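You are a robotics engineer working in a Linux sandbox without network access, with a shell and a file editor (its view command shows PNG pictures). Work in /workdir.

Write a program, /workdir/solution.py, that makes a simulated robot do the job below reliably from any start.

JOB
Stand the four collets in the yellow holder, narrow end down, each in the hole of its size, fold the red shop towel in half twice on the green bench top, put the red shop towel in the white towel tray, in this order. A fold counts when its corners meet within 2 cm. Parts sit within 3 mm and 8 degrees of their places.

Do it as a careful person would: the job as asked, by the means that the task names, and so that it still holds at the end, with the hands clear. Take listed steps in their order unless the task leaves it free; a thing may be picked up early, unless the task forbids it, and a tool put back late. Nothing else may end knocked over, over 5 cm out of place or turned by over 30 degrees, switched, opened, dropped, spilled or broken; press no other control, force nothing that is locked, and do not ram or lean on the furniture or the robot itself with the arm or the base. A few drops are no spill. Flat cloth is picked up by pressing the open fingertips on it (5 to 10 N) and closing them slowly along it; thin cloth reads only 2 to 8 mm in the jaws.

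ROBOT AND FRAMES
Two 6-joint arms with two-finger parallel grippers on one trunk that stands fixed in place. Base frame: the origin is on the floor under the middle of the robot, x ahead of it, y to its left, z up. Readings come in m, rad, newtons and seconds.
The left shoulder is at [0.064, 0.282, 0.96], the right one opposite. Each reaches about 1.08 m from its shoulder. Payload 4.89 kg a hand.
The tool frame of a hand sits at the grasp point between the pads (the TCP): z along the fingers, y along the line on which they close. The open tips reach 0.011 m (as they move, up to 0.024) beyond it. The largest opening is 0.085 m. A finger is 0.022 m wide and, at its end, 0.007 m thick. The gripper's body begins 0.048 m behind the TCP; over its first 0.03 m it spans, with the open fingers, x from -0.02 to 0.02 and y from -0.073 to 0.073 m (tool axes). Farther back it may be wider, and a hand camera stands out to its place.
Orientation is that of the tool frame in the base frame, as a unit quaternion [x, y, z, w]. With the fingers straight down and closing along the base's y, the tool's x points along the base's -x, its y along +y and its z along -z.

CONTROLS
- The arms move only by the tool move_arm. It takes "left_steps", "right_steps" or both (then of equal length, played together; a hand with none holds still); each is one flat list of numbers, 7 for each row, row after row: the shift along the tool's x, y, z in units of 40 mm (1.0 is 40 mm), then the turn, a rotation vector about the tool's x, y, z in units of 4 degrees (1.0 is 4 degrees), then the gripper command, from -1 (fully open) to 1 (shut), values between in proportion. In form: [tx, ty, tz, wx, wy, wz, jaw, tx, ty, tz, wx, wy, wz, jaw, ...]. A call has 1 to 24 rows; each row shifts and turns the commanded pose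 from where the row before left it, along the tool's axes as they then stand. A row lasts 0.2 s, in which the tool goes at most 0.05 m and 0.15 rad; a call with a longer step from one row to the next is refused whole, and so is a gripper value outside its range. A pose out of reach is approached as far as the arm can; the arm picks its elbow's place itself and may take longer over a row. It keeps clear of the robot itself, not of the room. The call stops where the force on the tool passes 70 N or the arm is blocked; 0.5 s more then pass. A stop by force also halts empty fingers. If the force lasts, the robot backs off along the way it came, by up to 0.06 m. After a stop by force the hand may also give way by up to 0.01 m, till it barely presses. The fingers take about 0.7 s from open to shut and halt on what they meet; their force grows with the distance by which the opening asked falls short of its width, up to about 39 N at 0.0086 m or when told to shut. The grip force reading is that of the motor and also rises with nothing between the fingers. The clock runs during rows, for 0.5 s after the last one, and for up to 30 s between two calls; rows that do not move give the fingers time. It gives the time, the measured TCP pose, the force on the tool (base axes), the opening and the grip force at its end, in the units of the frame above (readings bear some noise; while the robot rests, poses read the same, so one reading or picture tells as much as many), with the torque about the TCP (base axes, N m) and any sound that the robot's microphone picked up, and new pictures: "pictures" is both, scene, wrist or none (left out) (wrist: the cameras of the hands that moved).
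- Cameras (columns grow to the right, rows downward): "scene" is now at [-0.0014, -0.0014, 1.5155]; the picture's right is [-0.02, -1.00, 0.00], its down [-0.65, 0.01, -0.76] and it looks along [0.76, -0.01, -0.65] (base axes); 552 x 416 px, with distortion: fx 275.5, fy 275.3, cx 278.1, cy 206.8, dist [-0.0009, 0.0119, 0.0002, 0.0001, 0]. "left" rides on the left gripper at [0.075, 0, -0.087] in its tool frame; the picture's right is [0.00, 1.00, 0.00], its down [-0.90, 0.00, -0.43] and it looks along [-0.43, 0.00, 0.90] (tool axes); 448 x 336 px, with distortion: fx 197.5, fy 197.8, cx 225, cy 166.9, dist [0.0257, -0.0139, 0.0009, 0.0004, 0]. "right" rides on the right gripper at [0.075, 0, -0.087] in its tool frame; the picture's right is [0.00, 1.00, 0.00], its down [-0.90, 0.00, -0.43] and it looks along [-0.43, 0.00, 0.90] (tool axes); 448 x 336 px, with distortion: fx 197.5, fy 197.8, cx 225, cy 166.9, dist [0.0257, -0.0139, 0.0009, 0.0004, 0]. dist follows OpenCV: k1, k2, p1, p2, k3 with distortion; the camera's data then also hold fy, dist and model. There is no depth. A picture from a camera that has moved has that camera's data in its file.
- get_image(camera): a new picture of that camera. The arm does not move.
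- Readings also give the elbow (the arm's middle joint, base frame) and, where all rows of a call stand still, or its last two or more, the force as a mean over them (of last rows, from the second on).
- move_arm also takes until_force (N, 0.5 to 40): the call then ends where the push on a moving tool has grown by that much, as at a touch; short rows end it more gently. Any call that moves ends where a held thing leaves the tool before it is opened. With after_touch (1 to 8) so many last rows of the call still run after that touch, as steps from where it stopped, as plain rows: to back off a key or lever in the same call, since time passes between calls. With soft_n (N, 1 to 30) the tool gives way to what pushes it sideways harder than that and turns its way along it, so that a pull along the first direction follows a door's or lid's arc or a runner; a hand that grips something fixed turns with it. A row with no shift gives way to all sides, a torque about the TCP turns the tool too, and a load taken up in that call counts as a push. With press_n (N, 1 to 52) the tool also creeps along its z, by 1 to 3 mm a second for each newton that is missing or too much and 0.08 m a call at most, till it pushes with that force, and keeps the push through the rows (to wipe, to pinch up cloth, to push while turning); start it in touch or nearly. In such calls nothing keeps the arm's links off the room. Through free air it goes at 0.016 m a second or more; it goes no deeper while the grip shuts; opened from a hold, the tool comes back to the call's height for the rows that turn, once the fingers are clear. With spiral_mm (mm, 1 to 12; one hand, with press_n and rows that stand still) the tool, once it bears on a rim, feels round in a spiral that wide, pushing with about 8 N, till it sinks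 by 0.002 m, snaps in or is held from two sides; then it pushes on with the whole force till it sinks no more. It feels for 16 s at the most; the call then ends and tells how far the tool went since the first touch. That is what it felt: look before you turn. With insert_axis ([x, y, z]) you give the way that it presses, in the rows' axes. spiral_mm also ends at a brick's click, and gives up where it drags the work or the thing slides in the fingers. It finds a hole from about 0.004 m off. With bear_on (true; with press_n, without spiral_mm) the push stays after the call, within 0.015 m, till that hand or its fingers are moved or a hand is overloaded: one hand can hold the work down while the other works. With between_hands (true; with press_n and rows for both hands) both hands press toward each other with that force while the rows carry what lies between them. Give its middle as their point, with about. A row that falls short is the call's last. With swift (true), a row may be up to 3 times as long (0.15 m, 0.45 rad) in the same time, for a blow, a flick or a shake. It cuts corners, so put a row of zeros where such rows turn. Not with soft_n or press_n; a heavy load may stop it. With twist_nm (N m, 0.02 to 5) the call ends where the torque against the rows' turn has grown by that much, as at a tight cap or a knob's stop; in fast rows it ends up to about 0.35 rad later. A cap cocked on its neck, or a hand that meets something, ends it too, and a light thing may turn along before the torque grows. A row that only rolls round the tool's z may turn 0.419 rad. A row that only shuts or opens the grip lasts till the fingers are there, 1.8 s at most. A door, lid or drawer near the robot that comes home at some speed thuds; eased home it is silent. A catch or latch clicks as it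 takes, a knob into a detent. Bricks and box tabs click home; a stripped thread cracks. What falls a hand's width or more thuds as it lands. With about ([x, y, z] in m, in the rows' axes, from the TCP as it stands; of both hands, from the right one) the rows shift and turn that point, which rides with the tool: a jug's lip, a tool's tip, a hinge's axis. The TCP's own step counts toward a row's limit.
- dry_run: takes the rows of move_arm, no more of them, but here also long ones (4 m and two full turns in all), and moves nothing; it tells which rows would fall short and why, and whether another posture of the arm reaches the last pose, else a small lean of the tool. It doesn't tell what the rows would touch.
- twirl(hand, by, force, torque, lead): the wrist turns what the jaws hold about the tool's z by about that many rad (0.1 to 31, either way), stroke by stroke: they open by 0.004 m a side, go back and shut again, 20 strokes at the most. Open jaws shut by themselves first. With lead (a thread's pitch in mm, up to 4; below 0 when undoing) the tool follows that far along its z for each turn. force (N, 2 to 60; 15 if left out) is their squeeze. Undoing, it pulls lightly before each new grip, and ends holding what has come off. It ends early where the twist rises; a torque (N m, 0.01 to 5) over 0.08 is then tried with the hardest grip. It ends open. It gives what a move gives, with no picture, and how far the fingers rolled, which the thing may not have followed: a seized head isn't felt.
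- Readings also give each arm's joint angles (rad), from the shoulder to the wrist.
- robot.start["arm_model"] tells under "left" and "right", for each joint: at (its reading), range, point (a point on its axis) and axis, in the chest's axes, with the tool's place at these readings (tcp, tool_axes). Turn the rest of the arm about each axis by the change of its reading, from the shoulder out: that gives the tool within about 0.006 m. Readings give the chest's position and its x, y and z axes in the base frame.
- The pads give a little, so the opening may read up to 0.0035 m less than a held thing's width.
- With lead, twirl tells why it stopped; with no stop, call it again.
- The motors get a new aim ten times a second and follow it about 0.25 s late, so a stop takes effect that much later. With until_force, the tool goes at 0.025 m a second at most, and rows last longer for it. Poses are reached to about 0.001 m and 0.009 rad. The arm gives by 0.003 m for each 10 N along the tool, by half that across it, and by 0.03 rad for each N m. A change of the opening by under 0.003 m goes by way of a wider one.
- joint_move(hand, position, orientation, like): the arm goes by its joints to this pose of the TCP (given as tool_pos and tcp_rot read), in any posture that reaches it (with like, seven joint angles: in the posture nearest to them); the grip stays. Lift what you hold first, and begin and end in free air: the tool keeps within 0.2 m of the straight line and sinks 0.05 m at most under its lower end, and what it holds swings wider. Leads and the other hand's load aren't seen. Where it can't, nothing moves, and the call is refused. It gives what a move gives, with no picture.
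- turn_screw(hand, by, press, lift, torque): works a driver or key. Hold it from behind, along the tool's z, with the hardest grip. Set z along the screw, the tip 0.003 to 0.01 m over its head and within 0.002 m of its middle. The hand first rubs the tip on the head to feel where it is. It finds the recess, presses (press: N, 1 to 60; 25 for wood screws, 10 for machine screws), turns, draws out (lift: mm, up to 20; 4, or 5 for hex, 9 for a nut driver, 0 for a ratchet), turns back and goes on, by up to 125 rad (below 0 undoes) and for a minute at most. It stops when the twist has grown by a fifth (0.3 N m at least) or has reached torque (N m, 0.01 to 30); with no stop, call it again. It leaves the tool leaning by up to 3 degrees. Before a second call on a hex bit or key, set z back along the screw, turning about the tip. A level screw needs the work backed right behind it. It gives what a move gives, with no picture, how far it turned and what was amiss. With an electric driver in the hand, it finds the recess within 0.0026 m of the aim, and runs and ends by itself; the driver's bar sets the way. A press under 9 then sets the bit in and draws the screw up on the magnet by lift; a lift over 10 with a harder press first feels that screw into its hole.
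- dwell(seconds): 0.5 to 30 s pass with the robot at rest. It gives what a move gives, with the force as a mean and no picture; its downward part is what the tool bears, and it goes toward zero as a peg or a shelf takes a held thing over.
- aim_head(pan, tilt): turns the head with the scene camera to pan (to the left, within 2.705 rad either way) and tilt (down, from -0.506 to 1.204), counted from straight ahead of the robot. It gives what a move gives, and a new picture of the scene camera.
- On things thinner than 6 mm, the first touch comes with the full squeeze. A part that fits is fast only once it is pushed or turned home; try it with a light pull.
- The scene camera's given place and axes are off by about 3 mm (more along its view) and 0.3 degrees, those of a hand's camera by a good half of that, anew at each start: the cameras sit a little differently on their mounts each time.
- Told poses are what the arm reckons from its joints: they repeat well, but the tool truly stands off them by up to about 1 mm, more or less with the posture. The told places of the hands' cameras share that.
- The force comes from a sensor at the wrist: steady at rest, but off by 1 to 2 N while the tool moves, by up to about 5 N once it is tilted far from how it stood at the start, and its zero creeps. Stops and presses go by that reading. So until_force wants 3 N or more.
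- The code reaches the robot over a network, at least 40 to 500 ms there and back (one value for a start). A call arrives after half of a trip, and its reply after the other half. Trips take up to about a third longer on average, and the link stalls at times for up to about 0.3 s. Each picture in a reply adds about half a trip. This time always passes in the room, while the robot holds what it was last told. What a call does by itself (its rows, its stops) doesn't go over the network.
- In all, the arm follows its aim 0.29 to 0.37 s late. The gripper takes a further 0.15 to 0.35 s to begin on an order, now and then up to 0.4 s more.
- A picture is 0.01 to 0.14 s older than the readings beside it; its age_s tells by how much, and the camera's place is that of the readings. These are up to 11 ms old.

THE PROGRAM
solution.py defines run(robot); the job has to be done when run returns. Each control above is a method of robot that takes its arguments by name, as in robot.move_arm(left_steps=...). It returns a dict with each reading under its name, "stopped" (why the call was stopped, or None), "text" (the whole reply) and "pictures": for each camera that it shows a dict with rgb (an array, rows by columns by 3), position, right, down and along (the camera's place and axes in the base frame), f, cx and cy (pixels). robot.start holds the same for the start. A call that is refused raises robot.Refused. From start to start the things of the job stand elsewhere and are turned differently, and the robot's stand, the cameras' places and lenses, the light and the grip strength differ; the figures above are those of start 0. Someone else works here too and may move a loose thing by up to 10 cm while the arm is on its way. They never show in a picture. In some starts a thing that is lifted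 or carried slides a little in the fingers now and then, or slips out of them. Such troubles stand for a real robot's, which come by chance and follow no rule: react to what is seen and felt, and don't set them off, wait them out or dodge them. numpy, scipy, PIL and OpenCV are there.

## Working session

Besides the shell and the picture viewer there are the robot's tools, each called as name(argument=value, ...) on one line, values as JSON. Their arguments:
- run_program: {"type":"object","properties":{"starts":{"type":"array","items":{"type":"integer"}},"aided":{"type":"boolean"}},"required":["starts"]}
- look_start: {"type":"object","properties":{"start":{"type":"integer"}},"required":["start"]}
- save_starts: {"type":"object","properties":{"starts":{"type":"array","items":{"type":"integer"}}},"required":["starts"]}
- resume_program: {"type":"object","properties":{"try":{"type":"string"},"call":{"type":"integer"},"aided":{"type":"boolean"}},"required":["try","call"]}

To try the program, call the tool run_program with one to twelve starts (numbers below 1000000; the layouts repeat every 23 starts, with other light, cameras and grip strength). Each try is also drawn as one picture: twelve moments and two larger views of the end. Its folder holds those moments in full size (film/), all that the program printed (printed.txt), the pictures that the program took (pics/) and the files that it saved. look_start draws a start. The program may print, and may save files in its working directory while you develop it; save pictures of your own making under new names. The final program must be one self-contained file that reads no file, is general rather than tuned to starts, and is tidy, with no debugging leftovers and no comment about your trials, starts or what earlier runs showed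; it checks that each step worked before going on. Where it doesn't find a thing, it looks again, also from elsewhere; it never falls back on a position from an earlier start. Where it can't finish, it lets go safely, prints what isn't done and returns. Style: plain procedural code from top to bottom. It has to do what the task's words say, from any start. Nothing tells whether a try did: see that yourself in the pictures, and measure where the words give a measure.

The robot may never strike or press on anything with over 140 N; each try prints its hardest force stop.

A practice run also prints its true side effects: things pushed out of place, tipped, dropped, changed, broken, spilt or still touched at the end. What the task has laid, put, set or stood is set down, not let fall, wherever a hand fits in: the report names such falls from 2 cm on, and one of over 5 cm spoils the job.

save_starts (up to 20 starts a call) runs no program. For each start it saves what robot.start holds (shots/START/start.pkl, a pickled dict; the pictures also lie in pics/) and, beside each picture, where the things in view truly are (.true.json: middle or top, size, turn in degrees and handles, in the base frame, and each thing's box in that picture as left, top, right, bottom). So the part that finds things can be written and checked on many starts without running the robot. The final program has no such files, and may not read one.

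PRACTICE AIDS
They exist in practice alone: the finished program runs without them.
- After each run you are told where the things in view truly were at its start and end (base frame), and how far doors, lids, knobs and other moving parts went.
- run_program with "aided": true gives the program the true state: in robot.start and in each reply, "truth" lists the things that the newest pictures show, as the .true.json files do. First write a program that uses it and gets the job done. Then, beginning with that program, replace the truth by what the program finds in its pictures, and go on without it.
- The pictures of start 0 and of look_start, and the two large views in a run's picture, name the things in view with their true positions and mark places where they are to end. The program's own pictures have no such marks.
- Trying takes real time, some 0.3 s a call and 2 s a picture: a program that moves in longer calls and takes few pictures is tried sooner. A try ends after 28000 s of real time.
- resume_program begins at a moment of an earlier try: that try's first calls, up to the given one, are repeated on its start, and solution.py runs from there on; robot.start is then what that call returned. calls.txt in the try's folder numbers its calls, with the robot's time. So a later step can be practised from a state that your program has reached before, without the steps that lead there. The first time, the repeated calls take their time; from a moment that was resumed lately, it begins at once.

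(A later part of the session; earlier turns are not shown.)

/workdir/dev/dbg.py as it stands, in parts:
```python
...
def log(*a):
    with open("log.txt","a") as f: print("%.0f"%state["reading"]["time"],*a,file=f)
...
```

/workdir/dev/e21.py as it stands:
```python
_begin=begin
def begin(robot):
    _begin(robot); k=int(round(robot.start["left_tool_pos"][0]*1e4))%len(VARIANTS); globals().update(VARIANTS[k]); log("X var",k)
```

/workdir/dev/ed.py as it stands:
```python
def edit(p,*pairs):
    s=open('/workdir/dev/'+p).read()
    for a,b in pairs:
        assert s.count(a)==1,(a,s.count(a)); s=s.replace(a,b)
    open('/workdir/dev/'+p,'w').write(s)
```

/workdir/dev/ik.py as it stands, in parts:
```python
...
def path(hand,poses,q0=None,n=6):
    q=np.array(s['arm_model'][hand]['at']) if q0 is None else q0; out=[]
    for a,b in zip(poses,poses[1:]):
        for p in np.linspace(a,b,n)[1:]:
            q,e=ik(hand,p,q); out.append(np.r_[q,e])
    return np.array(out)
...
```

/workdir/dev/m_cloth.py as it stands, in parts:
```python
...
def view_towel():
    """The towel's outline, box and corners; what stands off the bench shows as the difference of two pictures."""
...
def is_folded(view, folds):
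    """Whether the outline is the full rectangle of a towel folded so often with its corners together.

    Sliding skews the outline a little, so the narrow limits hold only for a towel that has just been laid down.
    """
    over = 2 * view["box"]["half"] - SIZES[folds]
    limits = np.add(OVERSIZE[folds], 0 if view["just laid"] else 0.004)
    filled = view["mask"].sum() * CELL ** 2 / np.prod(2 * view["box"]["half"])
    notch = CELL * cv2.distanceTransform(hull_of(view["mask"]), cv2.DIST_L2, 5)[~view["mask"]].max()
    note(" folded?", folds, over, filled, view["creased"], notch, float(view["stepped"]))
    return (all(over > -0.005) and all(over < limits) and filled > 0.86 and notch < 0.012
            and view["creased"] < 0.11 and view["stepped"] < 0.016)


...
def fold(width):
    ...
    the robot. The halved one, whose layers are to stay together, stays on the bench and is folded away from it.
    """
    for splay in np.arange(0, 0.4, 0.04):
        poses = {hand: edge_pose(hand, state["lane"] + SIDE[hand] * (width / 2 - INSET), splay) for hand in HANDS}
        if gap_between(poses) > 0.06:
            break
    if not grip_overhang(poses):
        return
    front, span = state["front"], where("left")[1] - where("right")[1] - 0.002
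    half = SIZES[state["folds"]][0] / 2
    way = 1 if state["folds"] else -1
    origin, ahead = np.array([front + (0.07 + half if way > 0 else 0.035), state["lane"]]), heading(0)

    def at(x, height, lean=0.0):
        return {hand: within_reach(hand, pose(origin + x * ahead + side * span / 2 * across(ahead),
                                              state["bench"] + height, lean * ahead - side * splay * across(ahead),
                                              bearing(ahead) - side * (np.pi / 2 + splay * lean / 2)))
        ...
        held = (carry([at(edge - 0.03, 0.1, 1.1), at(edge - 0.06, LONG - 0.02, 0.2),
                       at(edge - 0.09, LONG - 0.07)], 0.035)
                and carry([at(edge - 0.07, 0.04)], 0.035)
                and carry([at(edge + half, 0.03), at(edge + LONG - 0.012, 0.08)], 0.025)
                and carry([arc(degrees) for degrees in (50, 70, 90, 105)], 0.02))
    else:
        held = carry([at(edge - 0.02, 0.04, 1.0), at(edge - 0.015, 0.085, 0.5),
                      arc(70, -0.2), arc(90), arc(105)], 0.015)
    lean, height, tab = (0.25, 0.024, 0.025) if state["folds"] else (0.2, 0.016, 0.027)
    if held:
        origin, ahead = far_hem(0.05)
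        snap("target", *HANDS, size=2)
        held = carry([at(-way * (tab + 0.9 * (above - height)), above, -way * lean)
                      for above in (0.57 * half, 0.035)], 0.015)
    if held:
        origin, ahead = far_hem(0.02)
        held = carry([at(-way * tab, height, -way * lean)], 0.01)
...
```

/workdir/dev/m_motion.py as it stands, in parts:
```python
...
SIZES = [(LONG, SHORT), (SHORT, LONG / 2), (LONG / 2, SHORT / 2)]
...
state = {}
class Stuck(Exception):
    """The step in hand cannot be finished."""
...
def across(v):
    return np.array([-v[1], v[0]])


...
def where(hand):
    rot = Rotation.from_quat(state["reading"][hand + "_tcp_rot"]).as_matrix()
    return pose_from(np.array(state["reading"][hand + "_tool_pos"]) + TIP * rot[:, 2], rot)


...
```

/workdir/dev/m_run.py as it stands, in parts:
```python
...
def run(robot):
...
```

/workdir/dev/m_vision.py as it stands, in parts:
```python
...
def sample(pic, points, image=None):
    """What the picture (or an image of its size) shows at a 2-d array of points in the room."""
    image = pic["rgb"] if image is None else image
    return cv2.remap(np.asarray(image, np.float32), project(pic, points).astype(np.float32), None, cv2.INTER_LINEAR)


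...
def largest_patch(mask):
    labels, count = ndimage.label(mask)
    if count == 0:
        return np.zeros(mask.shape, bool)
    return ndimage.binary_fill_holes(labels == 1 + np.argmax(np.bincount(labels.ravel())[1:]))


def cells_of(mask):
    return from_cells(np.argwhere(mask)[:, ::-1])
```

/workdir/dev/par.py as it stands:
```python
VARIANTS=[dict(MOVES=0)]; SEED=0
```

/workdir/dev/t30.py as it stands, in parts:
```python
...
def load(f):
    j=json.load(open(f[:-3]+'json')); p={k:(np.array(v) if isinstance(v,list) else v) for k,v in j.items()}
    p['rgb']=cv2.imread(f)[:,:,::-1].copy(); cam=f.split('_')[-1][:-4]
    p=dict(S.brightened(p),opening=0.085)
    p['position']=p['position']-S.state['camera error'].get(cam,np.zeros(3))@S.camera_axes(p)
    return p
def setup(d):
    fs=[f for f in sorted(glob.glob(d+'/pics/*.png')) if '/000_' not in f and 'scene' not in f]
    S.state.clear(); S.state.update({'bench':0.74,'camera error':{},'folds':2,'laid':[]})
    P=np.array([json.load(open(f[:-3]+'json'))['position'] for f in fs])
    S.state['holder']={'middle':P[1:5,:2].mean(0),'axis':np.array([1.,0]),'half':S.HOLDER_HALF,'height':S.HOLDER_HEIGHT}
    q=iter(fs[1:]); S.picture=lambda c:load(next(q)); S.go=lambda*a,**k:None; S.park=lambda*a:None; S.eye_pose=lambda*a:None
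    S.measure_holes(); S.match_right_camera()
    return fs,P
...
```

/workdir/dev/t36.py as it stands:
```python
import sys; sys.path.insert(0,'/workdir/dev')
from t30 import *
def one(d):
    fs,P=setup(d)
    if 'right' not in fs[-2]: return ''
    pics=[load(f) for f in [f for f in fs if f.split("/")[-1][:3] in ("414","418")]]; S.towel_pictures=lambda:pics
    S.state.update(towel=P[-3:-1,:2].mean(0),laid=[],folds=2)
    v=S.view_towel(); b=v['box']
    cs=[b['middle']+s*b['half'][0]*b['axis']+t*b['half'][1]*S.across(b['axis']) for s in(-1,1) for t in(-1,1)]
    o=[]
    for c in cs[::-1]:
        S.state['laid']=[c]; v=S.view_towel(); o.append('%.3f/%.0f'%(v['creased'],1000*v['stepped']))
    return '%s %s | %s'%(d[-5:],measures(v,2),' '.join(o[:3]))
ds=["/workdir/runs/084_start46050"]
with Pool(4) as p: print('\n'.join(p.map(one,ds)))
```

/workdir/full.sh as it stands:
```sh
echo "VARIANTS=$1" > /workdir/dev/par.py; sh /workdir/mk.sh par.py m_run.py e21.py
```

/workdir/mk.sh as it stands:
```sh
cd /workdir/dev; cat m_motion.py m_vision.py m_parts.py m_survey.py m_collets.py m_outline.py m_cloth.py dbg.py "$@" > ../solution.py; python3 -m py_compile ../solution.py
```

View /workdir/v/a.png

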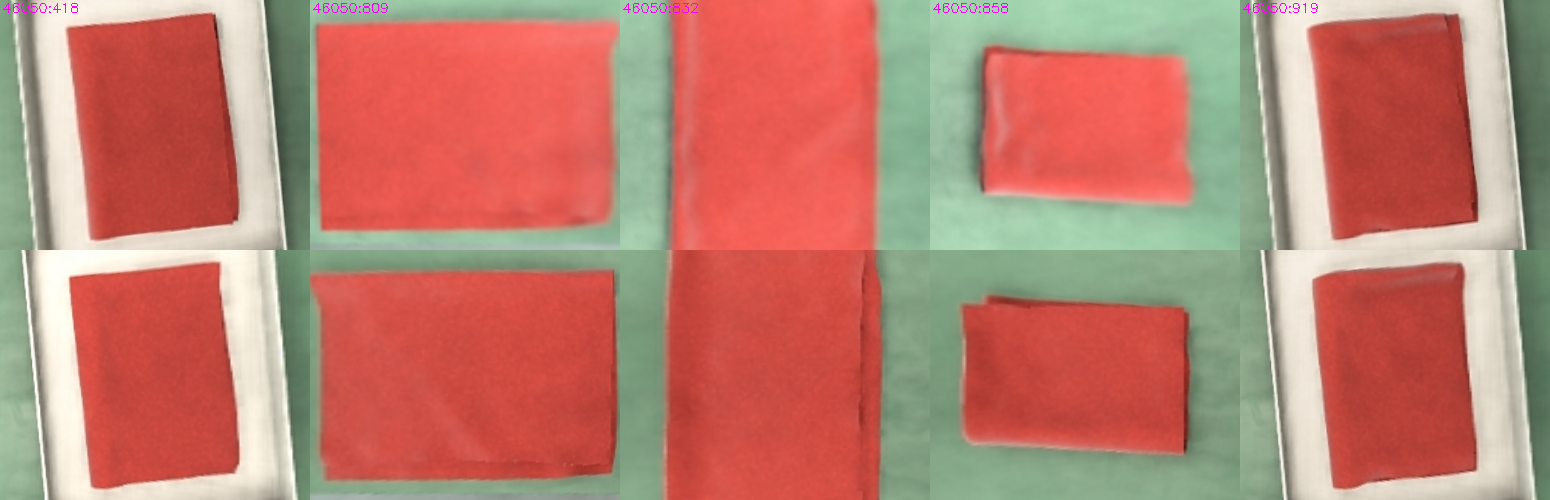

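```bash
cd /workdir && cat > dev/t37.py <<'E'
import sys,pickle; sys.path.insert(0,'/workdir/dev')
from t30 import *
def one(d):
    fs,P=setup(d); out=[]
    for i in range(14,len(fs)-1):
        tray='right' in fs[i] and 'right' in fs[i+1] and P[i,2]>1.07 and P[i+1,2]>1.07 and P[i,2]<1.11 and P[i+1,2]<1.11
        if tray or 'left' in fs[i] and 'right' in fs[i+1] and P[i,2]>1.12 and P[i+1,2]>1.12:
            pics=[load(f) for f in fs[i:i+2]]; S.towel_pictures=lambda:pics
            (a,sa),(b,sb)=map(S.red_cells,pics)
            S.state.update(towel=S.cells_of(S.largest_patch(a|b)).mean(0),laid=[],folds=1)
            try: v=S.view_towel()
            except Exception as e: continue
            folds=1 if v['box']['half'][0]>0.13 else 2
            if folds==2: S.state['folds']=2; v=S.view_towel()
            over=2000*v['box']['half']-1000*np.array(S.SIZES[folds])
            fill=v["mask"].sum() * S.CELL ** 2 / np.prod(2 * v["box"]["half"])
            if fill>0.86 and abs(over).max()<30: out.append(('T' if tray else '' if folds==1 else '"')+'%.0f,%.0f'%tuple(over))
            elif out and out[-1]!='|': out.append('|')
    return d[14:17]+' '+d[-2:]+' '+' '.join(out)
ds=[d for r in sys.argv[1:] for d in sorted(glob.glob(f'/workdir/runs/{r}_*'))]
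with Pool(4) as p: print('\n'.join(p.map(one,ds)))
E
python3 dev/t37.py 082 083 084
for b in 0.738 0.739 0.7395 0.7405 0.741 0.742; do sed "s/^    if 'right' not in.*/    S.state['bench']=$b/" dev/t36.py > dev/t38.py; python3 dev/t38.py; done
```

```text
082 24 6,9 8,10 5,11 "17,4 "13,7 | 6,10 8,10 6,11 "13,4 | "4,28 "4,28 | 8,10 9,10 8,10 "13,3 "12,2 "12,2
082 25 4,7 4,9 4,8 "10,4 "10,3 "10,4
082 26 3,7 5,7 3,8 "11,4 "10,3 "10,5
082 27 3,7 6,5 5,5 "11,5 "12,3 "13,5
082 28 6,8 6,7 6,7 "11,5 "9,4 "11,5
082 29 7,8 9,8 5,10 "14,7 "13,6 | 7,7 7,7 5,7 "12,5 "11,5 "10,4
082 30 4,7 5,7 3,7 "8,5 "9,3 "10,4
082 31 5,4 5,6 2,6 "10,2 "9,2 "8,3
082 32 5,8 7,8 6,6 "10,6 "10,4 "11,6
082 33 4,9 4,9 3,7 "8,3 "10,1 "8,3
082 34 5,10 6,9 9,8 "12,4 "12,3 "13,2
082 35 7,9 6,8 6,8 "8,6 "11,3 "11,6
083 10 10,6 | 7,7 10,9 3,10 "13,-0 "10,2 "10,3
083 11 5,8 7,9 4,9 "12,5 "10,4 "10,6
083 13 3,7 5,5 6,3 "11,6 "12,5 "14,4
083 34 8,9 9,9 8,12 "10,5 "12,4 "14,4
083 36 4,6 6,7 2,10 "10,1 | 3,8 4,8 4,7 "8,4 "10,3 "10,3
083 37 4,5 1,6 2,2 "13,4 "11,5 "10,5
083 38 5,7 6,8 5,7 "9,4 "11,3 "10,6
083 39 3,7 5,8 4,7 "10,5 "11,4 "10,6
083 40 5,7 6,9 3,7 "10,5 "10,4 "10,6
083 41 3,8 5,7 4,6 "12,5 "12,4 "11,4
083 42 5,10 6,9 5,11 "12,2 "12,2 "7,3
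083 43 5,8 5,5 2,7 "13,3 "13,4 "11,6 T13,6
084 44 3,9 6,8 6,4 "12,5 "11,3 "10,4
084 45 2,7 3,7 4,5 "12,3 "10,4 "10,4
084 46 3,7 4,4 4,3 "14,1 "13,0 "12,0
084 47 1,7 4,2 2,1 "15,6 "13,5 "10,4
084 48 6,7 6,8 5,7 "13,4 "11,6 "10,4
084 49 4,6 4,7 3,7 "11,2 "11,2 "9,3
084 50 6,10 6,7 6,8 "12,8 "13,4 "13,6 | 7,10 8,8 8,10 "10,5 | 9,10 8,10 9,10 "13,3 "12,3 "13,4
084 51 7,9 7,9 5,10 "11,6 "11,4 "13,7
084 52 4,8 4,5 5,4 "16,1 "15,-2 "12,0
084 53 3,7 4,7 3,7 "12,6 "12,4 "12,5
084 54 4,7 3,4 3,4 "12,1 "13,-1 "13,-2
084 55 4,8 5,7 5,7 "8,6 "9,2 "12,2
46050 over [18.3  8.5] fill 0.96 notch 3 crease 0.020 step 9 | 0.032/5 0.019/8 0.030/10
46050 over [17.6  8.5] fill 0.96 notch 3 crease 0.019 step 10 | 0.032/4 0.018/5 0.030/7
46050 over [16.8  8.4] fill 0.97 notch 3 crease 0.018 step 10 | 0.032/3 0.018/5 0.030/7
46050 over [16.1  8.4] fill 0.97 notch 3 crease 0.019 step 9 | 0.031/3 0.018/7 0.030/9
46050 over [16.   8.4] fill 0.96 notch 3 crease 0.019 step 10 | 0.031/5 0.018/6 0.030/10
46050 over [15.5  8.4] fill 0.96 notch 3 crease 0.019 step 12 | 0.032/5 0.018/8 0.030/10
```

```bash
cd /workdir && cat > dev/t39.py <<'E'
import sys; sys.path.insert(0,'/workdir/dev')
from t30 import *
def one(a):
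    d,names=a; fs,P=setup('/workdir/runs/'+d); E=dict(S.state['camera error']); out=[]
    use=[f for f in fs if f.split('/')[-1][:3] in names] if names else fs[-3:-1]
    rng=np.random.default_rng(0)
    for k in range(14):
        S.state['camera error']={c:e+rng.normal(0,0.0004,3) for c,e in E.items()} if k else {}
        pics=[load(f) for f in use]; S.towel_pictures=lambda:pics
        S.state.update(towel=np.mean([p['position'][:2] for p in pics],0),laid=[],folds=2)
        b=S.view_towel()['box']
        S.state['laid']=[b['middle']-b['half'][0]*b['axis']-b['half'][1]*S.across(b['axis'])]
        out.append('%.0f'%(1000*S.view_towel()['stepped']))
    return d+' '+str({c:(1000*e).round(1).tolist() for c,e in E.items()})+' '+' '.join(out)
with Pool(4) as p: print('\n'.join(p.map(one,[('084_start46050',('414','418')),('075_start46010',None),('082_start46034',None),('081_start46016',None)])))
E
python3 dev/t39.py; sed -n 345,372p runs/084_start46050/calls.txt | tr '\n' ';'; python3 dev/t30.py 083 | grep 46036; python3 dev/t35.py 083 | grep 46010
```

```text
084_start46050 {'left': [-0.8, -2.2, 0.9], 'right': [1.1, -1.1, -1.6]} 14 10 8 8 11 8 11 11 11 10 12 9 16 8
075_start46010 {'left': [1.5, -1.7, 1.6], 'right': [1.6, -0.0, 4.3]} 26 22 25 21 24 25 21 22 23 25 21 21 24 25
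082_start46034 {'left': [-2.3, -0.5, 0.6], 'right': [-1.3, 0.9, -1.7]} 15 5 14 16 16 16 15 15 14 15 15 16 17 16
081_start46016 {'left': [-1.5, -1.1, 5.1], 'right': [-1.8, -1.9, 3.5]} 12 14 14 13 6 14 12 6 13 13 3 14 12 13
345 791.5 s move_arm;346 793.5 s move_arm;347 799.2 s move_arm;348 804.8 s move_arm;349 809.6 s move_arm;350 809.9 s get_image;351 810.6 s get_image;352 816.1 s move_arm;353 818.0 s move_arm;354 821.9 s move_arm;355 825.6 s move_arm;356 830.5 s move_arm;357 833.9 s move_arm;358 835.5 s move_arm;359 838.5 s move_arm;360 841.6 s move_arm;361 843.5 s move_arm;362 844.9 s move_arm;363 850.0 s move_arm;364 850.3 s get_image;365 854.2 s move_arm;366 857.9 s move_arm;367 858.3 s get_image;368 860.1 s move_arm;369 864.7 s move_arm;370 869.0 s move_arm;371 869.4 s get_image;372 871.3 s move_arm;46036 #226 REJ over [10.   1.5] fill 0.95 notch 3 crease 0.122 step 7
46036 #407 ok  over [8.5 4.5] fill 0.98 notch 3 crease 0.018 step 6
46010 #198 REJ over [9.7 5.8] fill 0.95 notch 6 crease 0.042 step 42
46010 #345 ok  over [6.5 7.3] fill 0.97 notch 4 crease 0.019 step 6
```

```bash
cd /workdir && cat > dev/t40.py <<'E'
import numpy as np
D='''24 -68 911 -444 850 -549 745 844 -540 750 845 -544 748 850 -549 747
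25 -72 908 -465 840 -564 747 841 -567 748 837 -560 750 840 -566 745
26 -106 845 -296 730 -333 747 732 -338 748 732 -330 750 729 -336 745
27 -85 864 -453 775 -532 746 776 -539 748 773 -533 751 776 -535 745
28 -92 778 -333 682 -402 747 678 -403 748 675 -396 749 677 -402 745
29 -85 808 -347 719 -427 747 719 -430 748 716 -424 749 718 -429 745
30 -109 905 -430 790 -466 747 790 -472 748 789 -463 750 789 -469 745
31 -90 779 -478 685 -552 747 686 -558 748 685 -552 750 686 -556 745
32 -84 848 -364 758 -443 747 760 -449 749 757 -440 752 759 -446 745
33 -99 806 -480 697 -534 746 699 -538 748 698 -529 750 698 -537 745
34 -66 919 -462 869 -563 747 864 -562 747.5 850 -566 751 858 -574 745
35 -108 933 -410 819 -448 747 818 -451 748 817 -443 750 815 -448 745
34 -66 913 -453 794 -435 754 796 -432 745 793 -432 747 798 -426 749
10 -99 806 -480 696 -538 745 698 -532 750 703 -539 748 708 -541 747
11 -66 912 -453 795 -431 750 789 -426 745 797 -427 747 797 -421 748
13 -117 817 -466 762 -359 751 766 -356 745 763 -357 746 768 -355 749
36 -117 814 -470 759 -365 752 761 -359 745 762 -364 747 764 -358 749
37 -80 875 -417 792 -503 747 793 -505 749 787 -499 750 791 -506 745
38 -100 812 -246 705 -298 747 703 -304 748 702 -295 752 704 -301 745
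39 -87 887 -358 794 -433 747 791 -436 748 789 -429 749 794 -437 745
40 -90 765 -508 669 -581 746 670 -586 748 668 -579 749 672 -583 745
41 -115 808 -337 689 -362 746 691 -365 749 691 -356 750 689 -364 745
42 -95 924 -312 828 -378 747 826 -373 748 815 -370 748.5 819 -378 745
43 -113 900 -339 781 -366 747 783 -369 748 785 -360 750 782 -366 745
44 -68 913 -428 855 -533 747 854 -537 749 850 -531 749.5 855 -535 745
45 -98 904 -381 797 -438 747 800 -443 748 799 -433 750 798 -440 745
46 -59 862 -484 817 -598 746 818 -595 748 813 -592 749 821 -600 745
47 -68 912 -445 845 -546 746 848 -549 749 843 -544 750 848 -550 745
48 -72 910 -463 842 -562 747 839 -561 748 836 -557 750 840 -566 745
49 -106 851 -297 736 -340 746 738 -340 749 738 -334 750 737 -341 745
50 -85 868 -454 780 -530 747 791 -531 747.5 772 -530 748 769 -535 745
51 -92 777 -325 683 -396 747 681 -400 749 677 -392 750 680 -399 745
52 -85 808 -350 718 -435 746 719 -428 748 719 -423 750 719 -436 745
53 -109 905 -431 792 -468 747 790 -472 748 789 -464 750 790 -470 745
54 -90 780 -483 684 -559 747 686 -555 748 685 -552 750 684 -562 745
55 -84 848 -364 748 -300 752 746 -297 745 747 -298 747 747 -292 748'''
R=[]
for l in D.split('\n'):
    v=np.array(l.split(),float); a=np.radians(v[1]+90); m=v[2:4]; C=v[4:].reshape(4,3); C=C[np.argsort(C[:,2])][:,:2]
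    u=np.array([np.cos(a),np.sin(a)]); w=np.array([-u[1],u[0]]); u*=np.sign((C[0]-m)@u); w*=np.sign((C[0]-m)@w)
    R.append(np.r_[(C[1:]-C[0])@u,(C[1:]-C[0])@w]); print(int(v[0]),R[-1].round().astype(int),end=' ')
print('\n',np.median(R,0).round(1),np.std(R,0).round(1))
E
python3 dev/t40.py; sed -n 30,50p solution.py
```

```text
24 [  0   3   2   0  -7 -11] 25 [-1 -1  1 -2  1 -7] 26 [ 0 -3 -1 -3  1 -7] 27 [ 1  0  3 -3  4 -2] 28 [-5 -1  2  0  1 -6] 29 [-1 -1  2 -2  1 -5] 30 [ 0 -2  2 -3  3 -6] 31 [ 1  0  1 -4  2 -4] 32 [ 1 -1  1 -3  3 -6] 33 [ 1 -1  1 -3  1 -8] 34 [-15 -10   4  -6  -9 -11] 35 [-4 -4  0 -1  2 -5] 34 [ 3 -4  3  1  5 -2] 10 [-12  -7  -1   1   0  -6] 11 [-7 -9 -3 -4  1 -7] 13 [ 2 -1  2 -2  2 -4] 36 [-3 -2 -1 -4  2 -6] 37 [-2 -2  3 -3 -1 -8] 38 [ 0  0  3 -3  3 -6] 39 [ 0  3  5 -4 -1 -8] 40 [ 3  2  4 -2  3 -4] 41 [ 1 -2  2 -2  0 -8] 42 [-9 -7  5 -1 -6 -8] 43 [ 1 -2  0  0  2 -7] 44 [-1  2  3 -2  1 -6] 45 [ 1 -2  0 -2  3 -7] 46 [  2   0   3  -4  -6 -11] 47 [ 1  0  2 -5 -1 -7] 48 [ -3  -1   1  -3  -5 -10] 49 [ 1 -1  1 -1 -1 -7] 50 [-11 -22  -3  -4  -2  -5] 51 [-3 -1  3 -3  1 -7] 52 [  1  -1  -1  -1  -8 -13] 53 [-1 -1  3 -3  2 -5] 54 [  0  -2  -1  -3  -7 -10] 55 [-1 -2 -2 -1  5 -3] 
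 [-0.2 -1.1  1.6 -2.7  1.1 -6.6] [4.2 4.4 2.1 1.6 3.6 2.4]
           "medium": {"width": 0.033, "length": 0.04, "face": 0.0265, "bore": 0.016},
           "large": {"width": 0.041, "length": 0.046, "face": 0.034, "bore": 0.02}}

BENCH_HEIGHT = 0.74
HOLDER_HEIGHT, HOLE_FLOOR, HOLDER_HALF = 0.02, 0.006, np.array([0.111, 0.035])
CLEARANCE = 0.013
TRAY_HEIGHT, TRAY_FLOOR, TRAY_HALF = 0.03, 0.004, np.array([0.146, 0.119])

SHORT, LONG = 0.293, 0.402
SIZES = [(LONG, SHORT), (SHORT, LONG / 2), (LONG / 2, SHORT / 2)]
OVERSIZE = {1: (0.016, 0.0128), 2: (0.022, 0.014)}
PLEAT, PLEAT_INSET = 0.046, 0.042
OVERHANG, EDGE_GAP, STROKE, INSET = 0.025, 0.006, 0.009, 0.014
CORNER_BITE, STACK_BITE, LEAD = 0.032, 0.025, 0.054
TAUT = 0.002
MOVES = 70

state = {}


class Stuck(Exception):
```

```bash
cd /workdir && cat > dev/t41.py <<'E'
import sys; sys.path.insert(0,'/workdir/dev')
from t30 import *
import subprocess
L={}
for r in ('082','083','084'):
    for l in subprocess.run(['python3','/workdir/dev/t35.py',r],capture_output=True,text=True).stdout.split('\n'):
        if l: L.setdefault(f'{r}_start{l[:5]}',[]).append(l[7:10])
json.dump(L,open('/workdir/dev/first.json','w'))
E
python3 dev/t41.py; cat > dev/t42.py <<'E'
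import sys; sys.path.insert(0,'/workdir/dev')
from t30 import *
L=json.load(open('/workdir/dev/first.json')); cols=[]
for a in sys.argv[1:]:
    r,s,k=a.split(':'); d=f'{r}_start460{s}'; fs,P=setup('/workdir/runs/'+d); n=L[d][int(k)]
    i=[k for k,f in enumerate(fs) if f.split('/')[-1][:3]==n][0]-1
    ims=[cv2.resize(cv2.imread(f)[170:290,165:285],(200,200),interpolation=cv2.INTER_CUBIC) for f in fs[i-4:i-2]]
    pics=[load(f) for f in fs[i:i+2]]; S.towel_pictures=lambda:pics
    S.state.update(towel=np.array([0.74,P[i:i+2,1].mean()]),laid=[],folds=1); m=S.view_towel()['box']['middle']-[0.085,0]
    for p,side in zip(pics,(1,-1)):
        G=np.mgrid[-50:50,-100:100]*0.0008; g=np.dstack([m[0]-G[0],m[1]+side*0.085-G[1],np.full((100,200),0.744)])
        ims.append(np.clip(S.sample(p,g),0,255).astype(np.uint8)[:,:,::-1])
    im=np.vstack(ims); cv2.putText(im,a,(2,12),0,0.45,(255,255,255),1); cols.append(im)
cv2.imwrite('/workdir/v/a.png',np.hstack(cols))
E
python3 dev/t42.py 084:50:2 082:34:0 083:10:1 083:11:0 083:42:0 084:45:0 084:47:0 084:53:0
```

```text
(no output)
```

View /workdir/v/a.png

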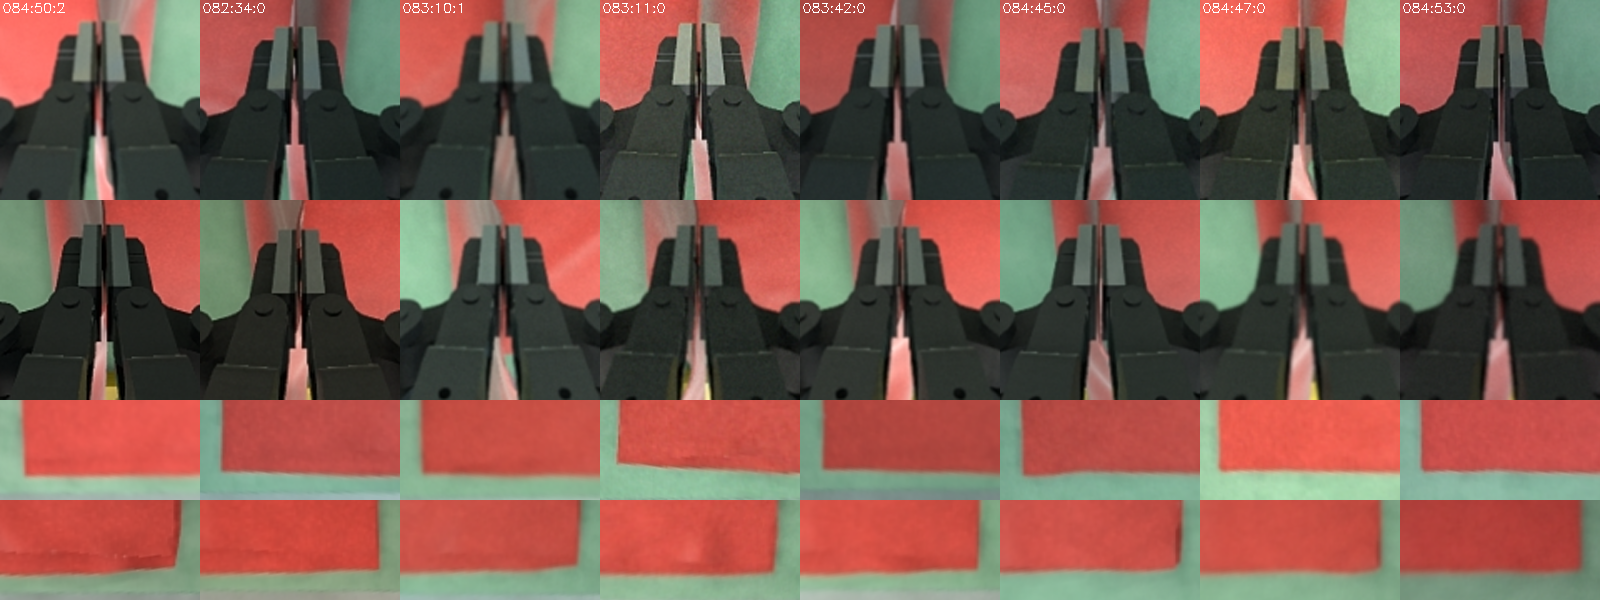

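```bash
cd /workdir/dev && python3 - <<'E'
from ed import edit
edit('m_cloth.py',('(0.2, 0.016, 0.027)','(0.2, 0.016, 0.024)'),('view["stepped"] < 0.016','view["stepped"] < 0.018'))
E
cat > fs.py <<'E'
import re,glob,sys,numpy as np
for d in sorted(glob.glob(f'/workdir/runs/{sys.argv[1]}_*')):
    out=[]
    for l in open(d+'/log.txt'):
        if 'X var' in l: out.append('v'+l.split()[-1])
        P=re.findall(r'(-?\d+),(-?\d+),(-?\d+)',l)
        if len(P)==4: C=np.array(P,float)
        if 'spread' in l: sp=float(l.split()[-1])
        if ' T jaws' in l and np.sum(C[:,0]<600)==2 and np.ptp(C[C[:,0]<600,1])>250:
            top=np.flatnonzero(C[:,0]<600); top=top[np.argsort(-C[top,1])]; out.append('| sp%.0f x%.0f,%.0f w%.0f'%(1000*sp,*(600-C[top,0]),np.ptp(C[top,1])))
        if 'folded?' in l:
            n=[float(x) for x in re.findall(r'-?\d*\.\d*',l)]
            if 'folded? 1' in l:
                e=(C[3-top[0]]-C[3-top[1]])[:2]; e/=np.linalg.norm(e); u=np.array([-e[1],e[0]])
                out.append('(%.0f,%.0f)%.0f'%(*[(C[t]-C[3-t])[:2]@u for t in top],n[1]*1000))
            else: out.append('[%.0f]'%np.linalg.norm(C[:,None]-C,axis=2).max()+('s%.0f'%(n[5]*1000) if n[5]>0.014 else '')+('c%.0f'%(n[3]*100) if n[3]>0.06 else ''))
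    print(d[-3:],*out)
E
cd ..; sh full.sh '[dict(MOVES=13)]'
```

```text
(no output)
```

run_program(starts=[46050,46034,46024,46011,46010,46042,46036,46045], aided=true)

```text
start 46050: the program ran to its end; ended at 934 s after 404 calls; force stops 0; side effects: none; picture: runs/085_start46050/film.png
truly, at the start (base frame, m): large collet middle [0.953, 0.338, 0.763], turned 123.0 degrees; medium collet middle [0.664, 0.223, 0.76], turned 87.0 degrees; small collet middle [0.686, 0.345, 0.757], turned -26.0 degrees; tiny collet middle [0.783, 0.457, 0.756], turned -26.0 degrees; red shop towel middle [0.886, 0.016, 0.758], its own corners [[0.871, -0.033, 0.741], [1.0, -0.047, 0.776], [0.964, 0.003, 0.741], [0.779, 0.109, 0.741]], 29% lying open; white towel tray top [0.869, -0.45, 0.744], turned -85.0 degrees
truly, at the end (base frame, m): large collet middle [0.876, 0.25, 0.769], turned 168.0 degrees; medium collet middle [0.82, 0.251, 0.766], turned 24.0 degrees; small collet middle [0.768, 0.251, 0.763], turned -161.0 degrees; tiny collet middle [0.721, 0.251, 0.762], turned 77.0 degrees; red shop towel middle [0.865, -0.45, 0.747], its own corners [[0.774, -0.53, 0.747], [0.777, -0.534, 0.748], [0.773, -0.526, 0.752], [0.775, -0.533, 0.745]], 27% lying open; green bench top top [0.97, -0.05, 0.74], turned -90.0 degrees; white towel tray top [0.869, -0.45, 0.744], turned -85.0 degrees
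Done: the collets stand in the holder and the folded towel lies in the tray.

start 46034: the program ran to its end; ended at 811 s after 360 calls; force stops 0; side effects: none; picture: runs/085_start46034/film.png
truly, at the start (base frame, m): large collet middle [0.909, 0.33, 0.763], turned 59.0 degrees; medium collet middle [0.836, 0.376, 0.76], turned 121.0 degrees; small collet middle [0.801, 0.317, 0.757], turned 170.0 degrees; tiny collet middle [0.668, 0.4, 0.756], turned -8.0 degrees; red shop towel middle [0.848, -0.044, 0.757], its own corners [[0.829, -0.102, 0.741], [0.929, -0.153, 0.776], [0.929, -0.051, 0.741], [0.777, 0.004, 0.744]], 29% lying open; green bench top top [0.97, -0.05, 0.74], turned -90.0 degrees; white towel tray top [0.918, -0.455, 0.744], turned -66.0 degrees
truly, at the end (base frame, m): large collet middle [0.876, 0.249, 0.769], turned 104.0 degrees; medium collet middle [0.82, 0.251, 0.766], turned 61.0 degrees; small collet middle [0.769, 0.249, 0.763], turned -54.0 degrees; tiny collet middle [0.722, 0.25, 0.762], turned -9.0 degrees; red shop towel middle [0.898, -0.004, 0.743], its own corners [[0.997, 0.21, 0.741], [1.029, 0.013, 0.761], [0.839, -0.227, 0.743], [0.65, -0.002, 0.741]], 84% lying open; green bench top top [0.97, -0.05, 0.74], turned -90.0 degrees; white towel tray top [0.918, -0.455, 0.744], turned -66.0 degrees
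Not done: fold the towel twice and put it in the tray (the towel does not stay folded).

start 46024: the program ran to its end; ended at 600 s after 298 calls; force stops 0; side effects: none; picture: runs/085_start46024/film.png
truly, at the start (base frame, m): large collet middle [0.742, 0.373, 0.763], turned -153.0 degrees; medium collet middle [0.937, 0.158, 0.76], turned -174.0 degrees; small collet middle [0.744, 0.462, 0.757], turned -78.0 degrees; tiny collet middle [0.67, 0.219, 0.756], turned 106.0 degrees; red shop towel middle [0.872, -0.086, 0.76], its own corners [[0.856, -0.143, 0.741], [0.96, -0.179, 0.777], [0.938, -0.047, 0.741], [0.765, 0.034, 0.741]], 29% lying open; white towel tray top [0.913, -0.442, 0.744], turned -68.0 degrees
truly, at the end (base frame, m): large collet middle [0.875, 0.25, 0.769], turned 162.0 degrees; medium collet middle [0.819, 0.25, 0.766], turned 127.0 degrees; small collet middle [0.768, 0.251, 0.763], turned -138.0 degrees; tiny collet middle [0.722, 0.25, 0.762], turned 91.0 degrees; red shop towel middle [0.909, -0.445, 0.748], its own corners [[0.85, -0.547, 0.747], [0.845, -0.55, 0.748], [0.84, -0.545, 0.75], [0.844, -0.55, 0.745]], 27% lying open; green bench top top [0.97, -0.05, 0.74], turned -90.0 degrees; white towel tray top [0.913, -0.442, 0.744], turned -68.0 degrees
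Done: the collets stand in the holder and the folded towel lies in the tray.

start 46011: the program ran to its end; ended at 587 s after 297 calls; force stops 0; side effects: none; picture: runs/085_start46011/film.png
truly, at the start (base frame, m): large collet middle [0.909, 0.33, 0.763], turned 59.0 degrees; medium collet middle [0.836, 0.376, 0.76], turned 121.0 degrees; small collet middle [0.801, 0.317, 0.757], turned 170.0 degrees; tiny collet middle [0.668, 0.4, 0.756], turned -8.0 degrees; red shop towel middle [0.848, -0.044, 0.757], its own corners [[0.829, -0.102, 0.741], [0.929, -0.153, 0.776], [0.929, -0.051, 0.741], [0.777, 0.004, 0.744]], 29% lying open; green bench top top [0.97, -0.05, 0.74], turned -90.0 degrees; white towel tray top [0.918, -0.455, 0.744], turned -66.0 degrees
truly, at the end (base frame, m): large collet middle [0.875, 0.25, 0.769], turned 59.0 degrees; medium collet middle [0.821, 0.25, 0.766], turned -179.0 degrees; small collet middle [0.769, 0.251, 0.763], turned 156.0 degrees; tiny collet middle [0.721, 0.25, 0.762], turned -10.0 degrees; red shop towel middle [0.917, -0.458, 0.747], its own corners [[0.863, -0.565, 0.746], [0.861, -0.569, 0.748], [0.856, -0.563, 0.752], [0.865, -0.567, 0.745]], 27% lying open; green bench top top [0.97, -0.05, 0.74], turned -90.0 degrees; white towel tray top [0.918, -0.455, 0.744], turned -66.0 degrees
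Done: the collets stand in the holder and the folded towel lies in the tray.

start 46010: the program ran to its end; ended at 617 s after 314 calls; force stops 0; side effects: none; picture: runs/085_start46010/film.png
truly, at the start (base frame, m): large collet middle [0.852, 0.279, 0.763], turned -111.0 degrees; medium collet middle [0.66, 0.256, 0.76], turned -62.0 degrees; small collet middle [0.785, 0.278, 0.757], turned -123.0 degrees; tiny collet middle [0.96, 0.277, 0.756], turned 104.0 degrees; red shop towel middle [0.831, -0.068, 0.759], its own corners [[0.799, -0.115, 0.741], [0.881, -0.175, 0.762], [0.924, -0.108, 0.741], [0.775, 0.039, 0.741]], 28% lying open; green bench top top [0.97, -0.1, 0.74], turned -90.0 degrees; white towel tray top [0.814, -0.477, 0.744], turned -99.0 degrees
truly, at the end (base frame, m): large collet middle [0.875, 0.2, 0.769], turned -66.0 degrees; medium collet middle [0.819, 0.2, 0.766], turned -2.0 degrees; small collet middle [0.768, 0.199, 0.763], turned 146.0 degrees; tiny collet middle [0.722, 0.2, 0.762], turned 104.0 degrees; red shop towel middle [0.753, -0.052, 0.744], its own corners [[0.653, -0.115, 0.743], [0.653, -0.125, 0.745], [0.655, -0.119, 0.746], [0.656, -0.117, 0.742]], 27% lying open; green bench top top [0.97, -0.1, 0.74], turned -90.0 degrees; white towel tray top [0.814, -0.477, 0.744], turned -99.0 degrees; white towel tray middle [0.814, -0.477, 0.755], turned -99.0 degrees
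Not done: fold the towel twice and put it in the tray (the towel does not stay folded).

start 46042: the program ran to its end; ended at 569 s after 298 calls; force stops 0; side effects: none; picture: runs/085_start46042/film.png
truly, at the start (base frame, m): large collet middle [0.978, 0.42, 0.763], turned -88.0 degrees; medium collet middle [0.668, 0.466, 0.76], turned -99.0 degrees; small collet middle [0.754, 0.388, 0.757], turned -158.0 degrees; tiny collet middle [0.965, 0.369, 0.756], turned 79.0 degrees; red shop towel middle [0.897, -0.038, 0.757], its own corners [[0.889, -0.089, 0.741], [1.0, -0.121, 0.776], [0.992, -0.047, 0.741], [0.811, 0.114, 0.741]], 29% lying open; white towel tray top [0.929, -0.308, 0.744], turned -95.0 degrees
truly, at the end (base frame, m): large collet middle [0.876, 0.301, 0.769], turned -133.0 degrees; medium collet middle [0.82, 0.301, 0.766], turned -159.0 degrees; small collet middle [0.768, 0.3, 0.763], turned -98.0 degrees; tiny collet middle [0.722, 0.3, 0.762], turned 34.0 degrees; red shop towel middle [0.921, -0.309, 0.747], its own corners [[0.818, -0.374, 0.746], [0.821, -0.376, 0.747], [0.82, -0.369, 0.749], [0.82, -0.376, 0.745]], 26% lying open; green bench top top [0.97, 0.0, 0.74], turned -90.0 degrees; white towel tray top [0.929, -0.308, 0.744], turned -95.0 degrees
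Done: the collets stand in the holder and the folded towel lies in the tray.

start 46036: the program ran to its end; ended at 513 s after 275 calls; force stops 0; side effects: none; picture: runs/085_start46036/film.png
truly, at the start (base frame, m): large collet middle [0.932, 0.243, 0.763], turned -145.0 degrees; medium collet middle [0.801, 0.274, 0.76], turned -90.0 degrees; small collet middle [0.796, 0.355, 0.757], turned -126.0 degrees; tiny collet middle [0.711, 0.323, 0.756], turned 5.0 degrees; red shop towel middle [0.952, -0.097, 0.758], its own corners [[0.932, -0.147, 0.741], [1.036, -0.187, 0.776], [1.064, -0.088, 0.741], [0.845, 0.009, 0.741]], 31% lying open; green bench top top [0.97, -0.1, 0.74], turned -90.0 degrees; white towel tray top [0.819, -0.473, 0.744], turned -117.0 degrees; white towel tray middle [0.819, -0.473, 0.755], turned -117.0 degrees
truly, at the end (base frame, m): large collet middle [0.876, 0.201, 0.769], turned 170.0 degrees; medium collet middle [0.82, 0.201, 0.766], turned 30.0 degrees; small collet middle [0.768, 0.201, 0.763], turned 144.0 degrees; tiny collet middle [0.721, 0.201, 0.762], turned 6.0 degrees; red shop towel middle [0.818, -0.467, 0.747], its own corners [[0.763, -0.36, 0.753], [0.765, -0.356, 0.745], [0.763, -0.358, 0.746], [0.767, -0.355, 0.749]], 27% lying open; green bench top top [0.97, -0.1, 0.74], turned -90.0 degrees; white towel tray top [0.819, -0.473, 0.744], turned -117.0 degrees; white towel tray middle [0.819, -0.473, 0.755], turned -117.0 degrees
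Done: the collets stand in the holder and the folded towel lies in the tray.

start 46045: the program ran to its end; ended at 560 s after 298 calls; force stops 0; side effects: none; picture: runs/085_start46045/film.png
truly, at the start (base frame, m): large collet middle [0.685, 0.308, 0.763], turned -104.0 degrees; medium collet middle [0.917, 0.392, 0.76], turned 59.0 degrees; small collet middle [0.947, 0.224, 0.757], turned 111.0 degrees; tiny collet middle [0.797, 0.383, 0.756], turned 39.0 degrees; red shop towel middle [0.818, -0.013, 0.757], its own corners [[0.808, -0.067, 0.741], [0.925, -0.065, 0.775], [0.918, 0.037, 0.741], [0.679, 0.053, 0.741]], 31% lying open; green bench top top [0.97, -0.05, 0.74], turned -90.0 degrees; white towel tray top [0.912, -0.377, 0.744], turned -98.0 degrees
truly, at the end (base frame, m): large collet middle [0.876, 0.25, 0.769], turned -74.0 degrees; medium collet middle [0.82, 0.249, 0.766], turned -6.0 degrees; small collet middle [0.767, 0.25, 0.763], turned 170.0 degrees; tiny collet middle [0.721, 0.25, 0.762], turned 40.0 degrees; red shop towel middle [0.904, -0.383, 0.747], its own corners [[0.797, -0.442, 0.746], [0.797, -0.441, 0.748], [0.8, -0.436, 0.75], [0.8, -0.445, 0.745]], 27% lying open; green bench top top [0.97, -0.05, 0.74], turned -90.0 degrees; white towel tray top [0.912, -0.377, 0.744], turned -98.0 degrees
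Done: the collets stand in the holder and the folded towel lies in the tray.
```

```bash
cd /workdir && python3 dev/fs.py 085
```

```text
010 v0 | sp6 x20,14 w290 (6,2)6 (6,2)8 (5,2)8 [10] [11]
011 v0 | sp3 x15,15 w291 (4,3)7 (4,3)6 (4,2)5 [9] [9] [10] [12]
024 v0 | sp2 x14,12 w292 (4,-7)7 (3,-7)9 (4,-7)8 [10]s16 [9] [9] [11]
034 v0 | sp2 x14,15 w293 (-7,-6)10
036 v0 | sp13 x16,16 w290 (2,3)6 (1,3)5 (2,3)4 [12] [13] [10] [9]
042 v0 | sp4 x19,18 w291 (5,3)7 (6,3)7 (5,2)7 [8] [8] [8] [8]
045 v0 | sp4 x19,18 w289 (7,3)8 (7,4)9 (7,3)8 [6] [6] [6] [10]
050 v0 | sp2 x16,14 w292 (4,2)8 (4,2)7 (4,2)6 [12] [12] [10] [10]
```

```bash
cd /workdir && for s in 34 24 11 50; do echo == $s; grep -E "T (jaws|target|down|free)|forces|folded|gripped" runs/085_start460$s/log.txt | awk '/T target/&&!f{f=1;print p2;print p1} f&&n<5{print;n++} {p2=p1;p1=$0}' | cut -c1-120; done; python3 - <<'E'
import cv2,numpy as np,re
rows=[]
for s in (34,24,11,50):
    d=f'runs/085_start460{s}'; im=cv2.imread(d+'/crops.png'); T=[im[r:r+180,c:c+240] for r in range(0,im.shape[0],180) for c in range(0,1920,240)]
    L=open(d+'/log.txt').read().split('T target')[0]
    k=sum(len(re.findall(r'\d+\.\d*',l))//2 for l in L.split('\n') if 'gripped' in l)
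    rows.append(np.hstack(T[k:k+6]))
cv2.imwrite('v/a.png',np.vstack(rows))
E
```

```text
== 34
481    T jaws 994,127,1 902,-48,2 585,-146,6 586,147,9 d 409 332 198 293 492 371
484 gripped [0.0015 41.4 0.0015 41.8]
500    T target 638,148,2 642,-138,12 800,-146,184 799,146,184 d 243 234 286 292 382 367
507  forces [0.4 0.  0.4] [-1.   0.4  0.8]
507    T down 637,149,1 642,-138,12 667,-140,33 658,149,34 d 39 33 287 289 292 288
513    T free 637,148,3 642,-138,12 648,-141,9 644,149,3 d 7 7 286 290 289 287
516  folded? 1 [0.003 0.01 ] 0.9809 0.0360 0.003 0.0230
== 24
317    T jaws 588,-150,4 586,142,4 994,125,7 1000,-157,4 d 412 408 292 282 490 511
319 gripped [0.0019 31.9 0.0016 31.8]
335    T target 800,-147,184 800,141,187 647,163,1 628,-130,1 d 252 242 288 294 391 371
343  forces [ 0.1  0.  -0.1] [-0.2 -0.7 -0.3]
343    T down 647,-131,33 667,157,36 645,163,1 628,-130,1 d 37 42 289 293 296 292
349    T free 635,-133,2 642,160,2 646,163,1 628,-130,1 d 8 5 293 294 296 290
352  folded? 1 [0.007 0.007] 0.9721 0.0177 0.003 0.0116
== 11
307    T jaws 585,-147,5 585,144,5 841,109,22 886,-131,10 d 301 259 291 244 362 408
309 gripped [0.0021 26.6 0.0021 26.6]
325    T target 801,-147,187 801,142,186 640,143,1 643,-153,1 d 244 245 289 296 380 382
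333  forces [1.1 0.  1. ] [ 0.1  0.  -0.2]
333    T down 661,-149,36 660,139,36 639,144,1 639,-153,1 d 42 41 288 297 296 295
338    T free 636,-151,1 635,141,2 639,144,1 639,-153,1 d 4 5 292 297 295 294
341  folded? 1 [0.005 0.007] 0.9796 0.0311 0.0045 0.0134
== 50
609    T jaws 586,-146,4 584,146,5 991,130,8 999,-152,1 d 413 407 292 282 490 511
612 gripped [0.0021 28.8 0.0021 28.5]
629    T target 800,-146,185 800,144,187 641,151,1 640,-145,1 d 244 245 290 296 384 379
639  forces [ 1.2 -0.5  0.7] [ 0.3 -0.6 -0.1]
639    T down 660,-142,34 660,148,36 639,150,1 638,-145,1 d 40 41 290 295 295 296
646    T free 636,-143,1 635,150,2 639,151,1 638,-145,1 d 3 4 293 296 294 295
650  folded? 1 [0.005 0.008] 0.9812 0.0162 0.003 0.0106
```

View /workdir/v/a.png

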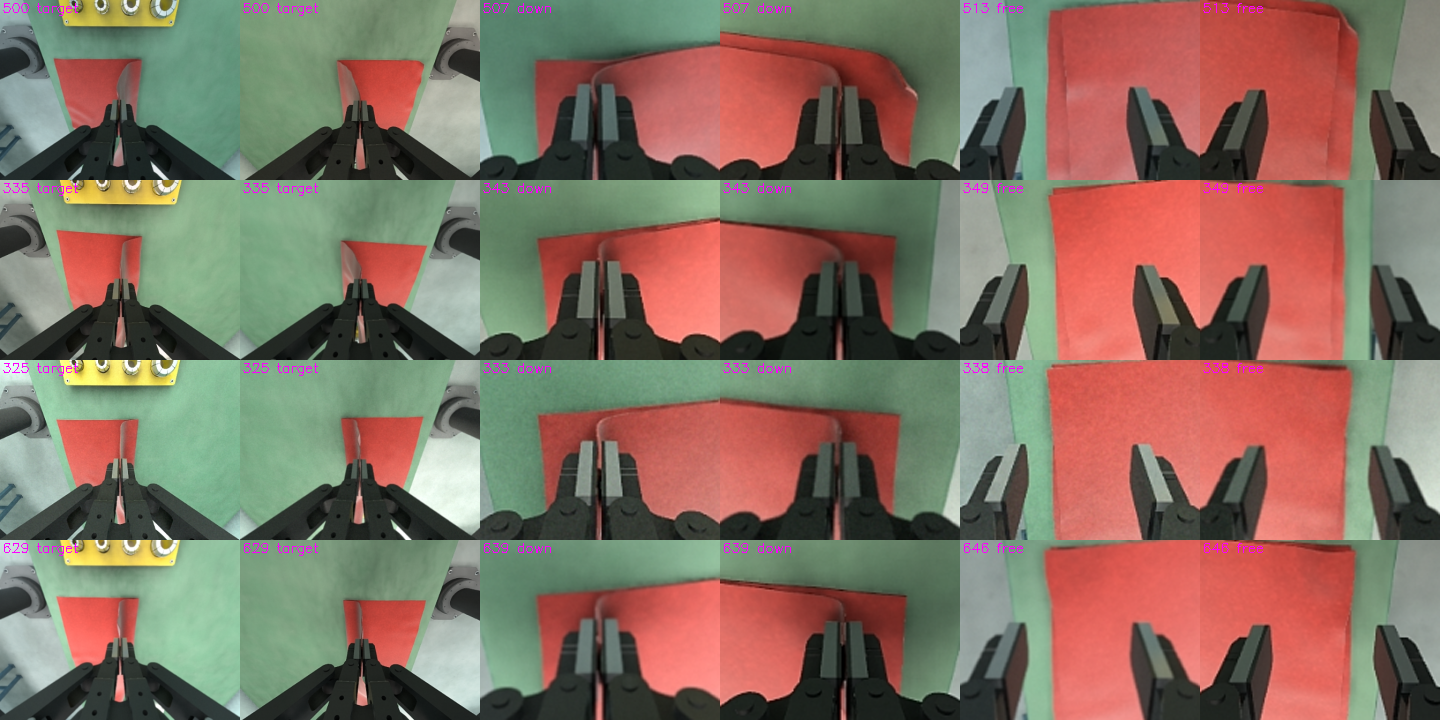

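```bash
cd /workdir/dev && python3 - <<'E'
from ed import edit
edit('m_cloth.py',('where("left")[1] - where("right")[1] - 0.002','where("left")[1] - where("right")[1] + STRETCH[state["folds"]]'))
edit('m_motion.py',('TAUT = 0.002\n','TAUT, STRETCH = 0.002, (0.004, -0.002)\n'))
E
cat > e30.py <<'E'

def stand_collets(): pass
_is_folded=is_folded
def is_folded(v,f):
    _is_folded(v,f); state["n"]=state.get("n",0)+1
    if state["n"]==3: raise Stuck("end of test")
    return False
_fold=fold
def fold(w):
    global STRETCH
    STRETCH=([0.004,0.007][(K+state.get("n",0))%2],-0.002); log("X var %.0f"%(1000*STRETCH[0])); _fold(w)
E
echo 'VARIANTS=[dict(MOVES=17,K=0),dict(MOVES=17,K=1)]' > par.py; cd ..; sh mk.sh par.py m_run.py e21.py e30.py; python3 -c "import solution"; sed -i "s/^        if 'spread' in l:/        if 'forces' in l: out.append('f%.1f'%abs(float(re.findall(r'-?\\\\d+\\\\.\\\\d*',l)[1])))\n&/" dev/fs.py; python3 dev/fs.py 085 | head -2
```

```text
010 v0 | sp6 x20,14 w290 f0.3 (6,2)6 (6,2)8 (5,2)8 f0.3 [10] [11]
011 v0 | sp3 x15,15 w291 f0.0 (4,3)7 (4,3)6 (4,2)5 f0.5 [9] [9] [10] f0.5 [12]
```

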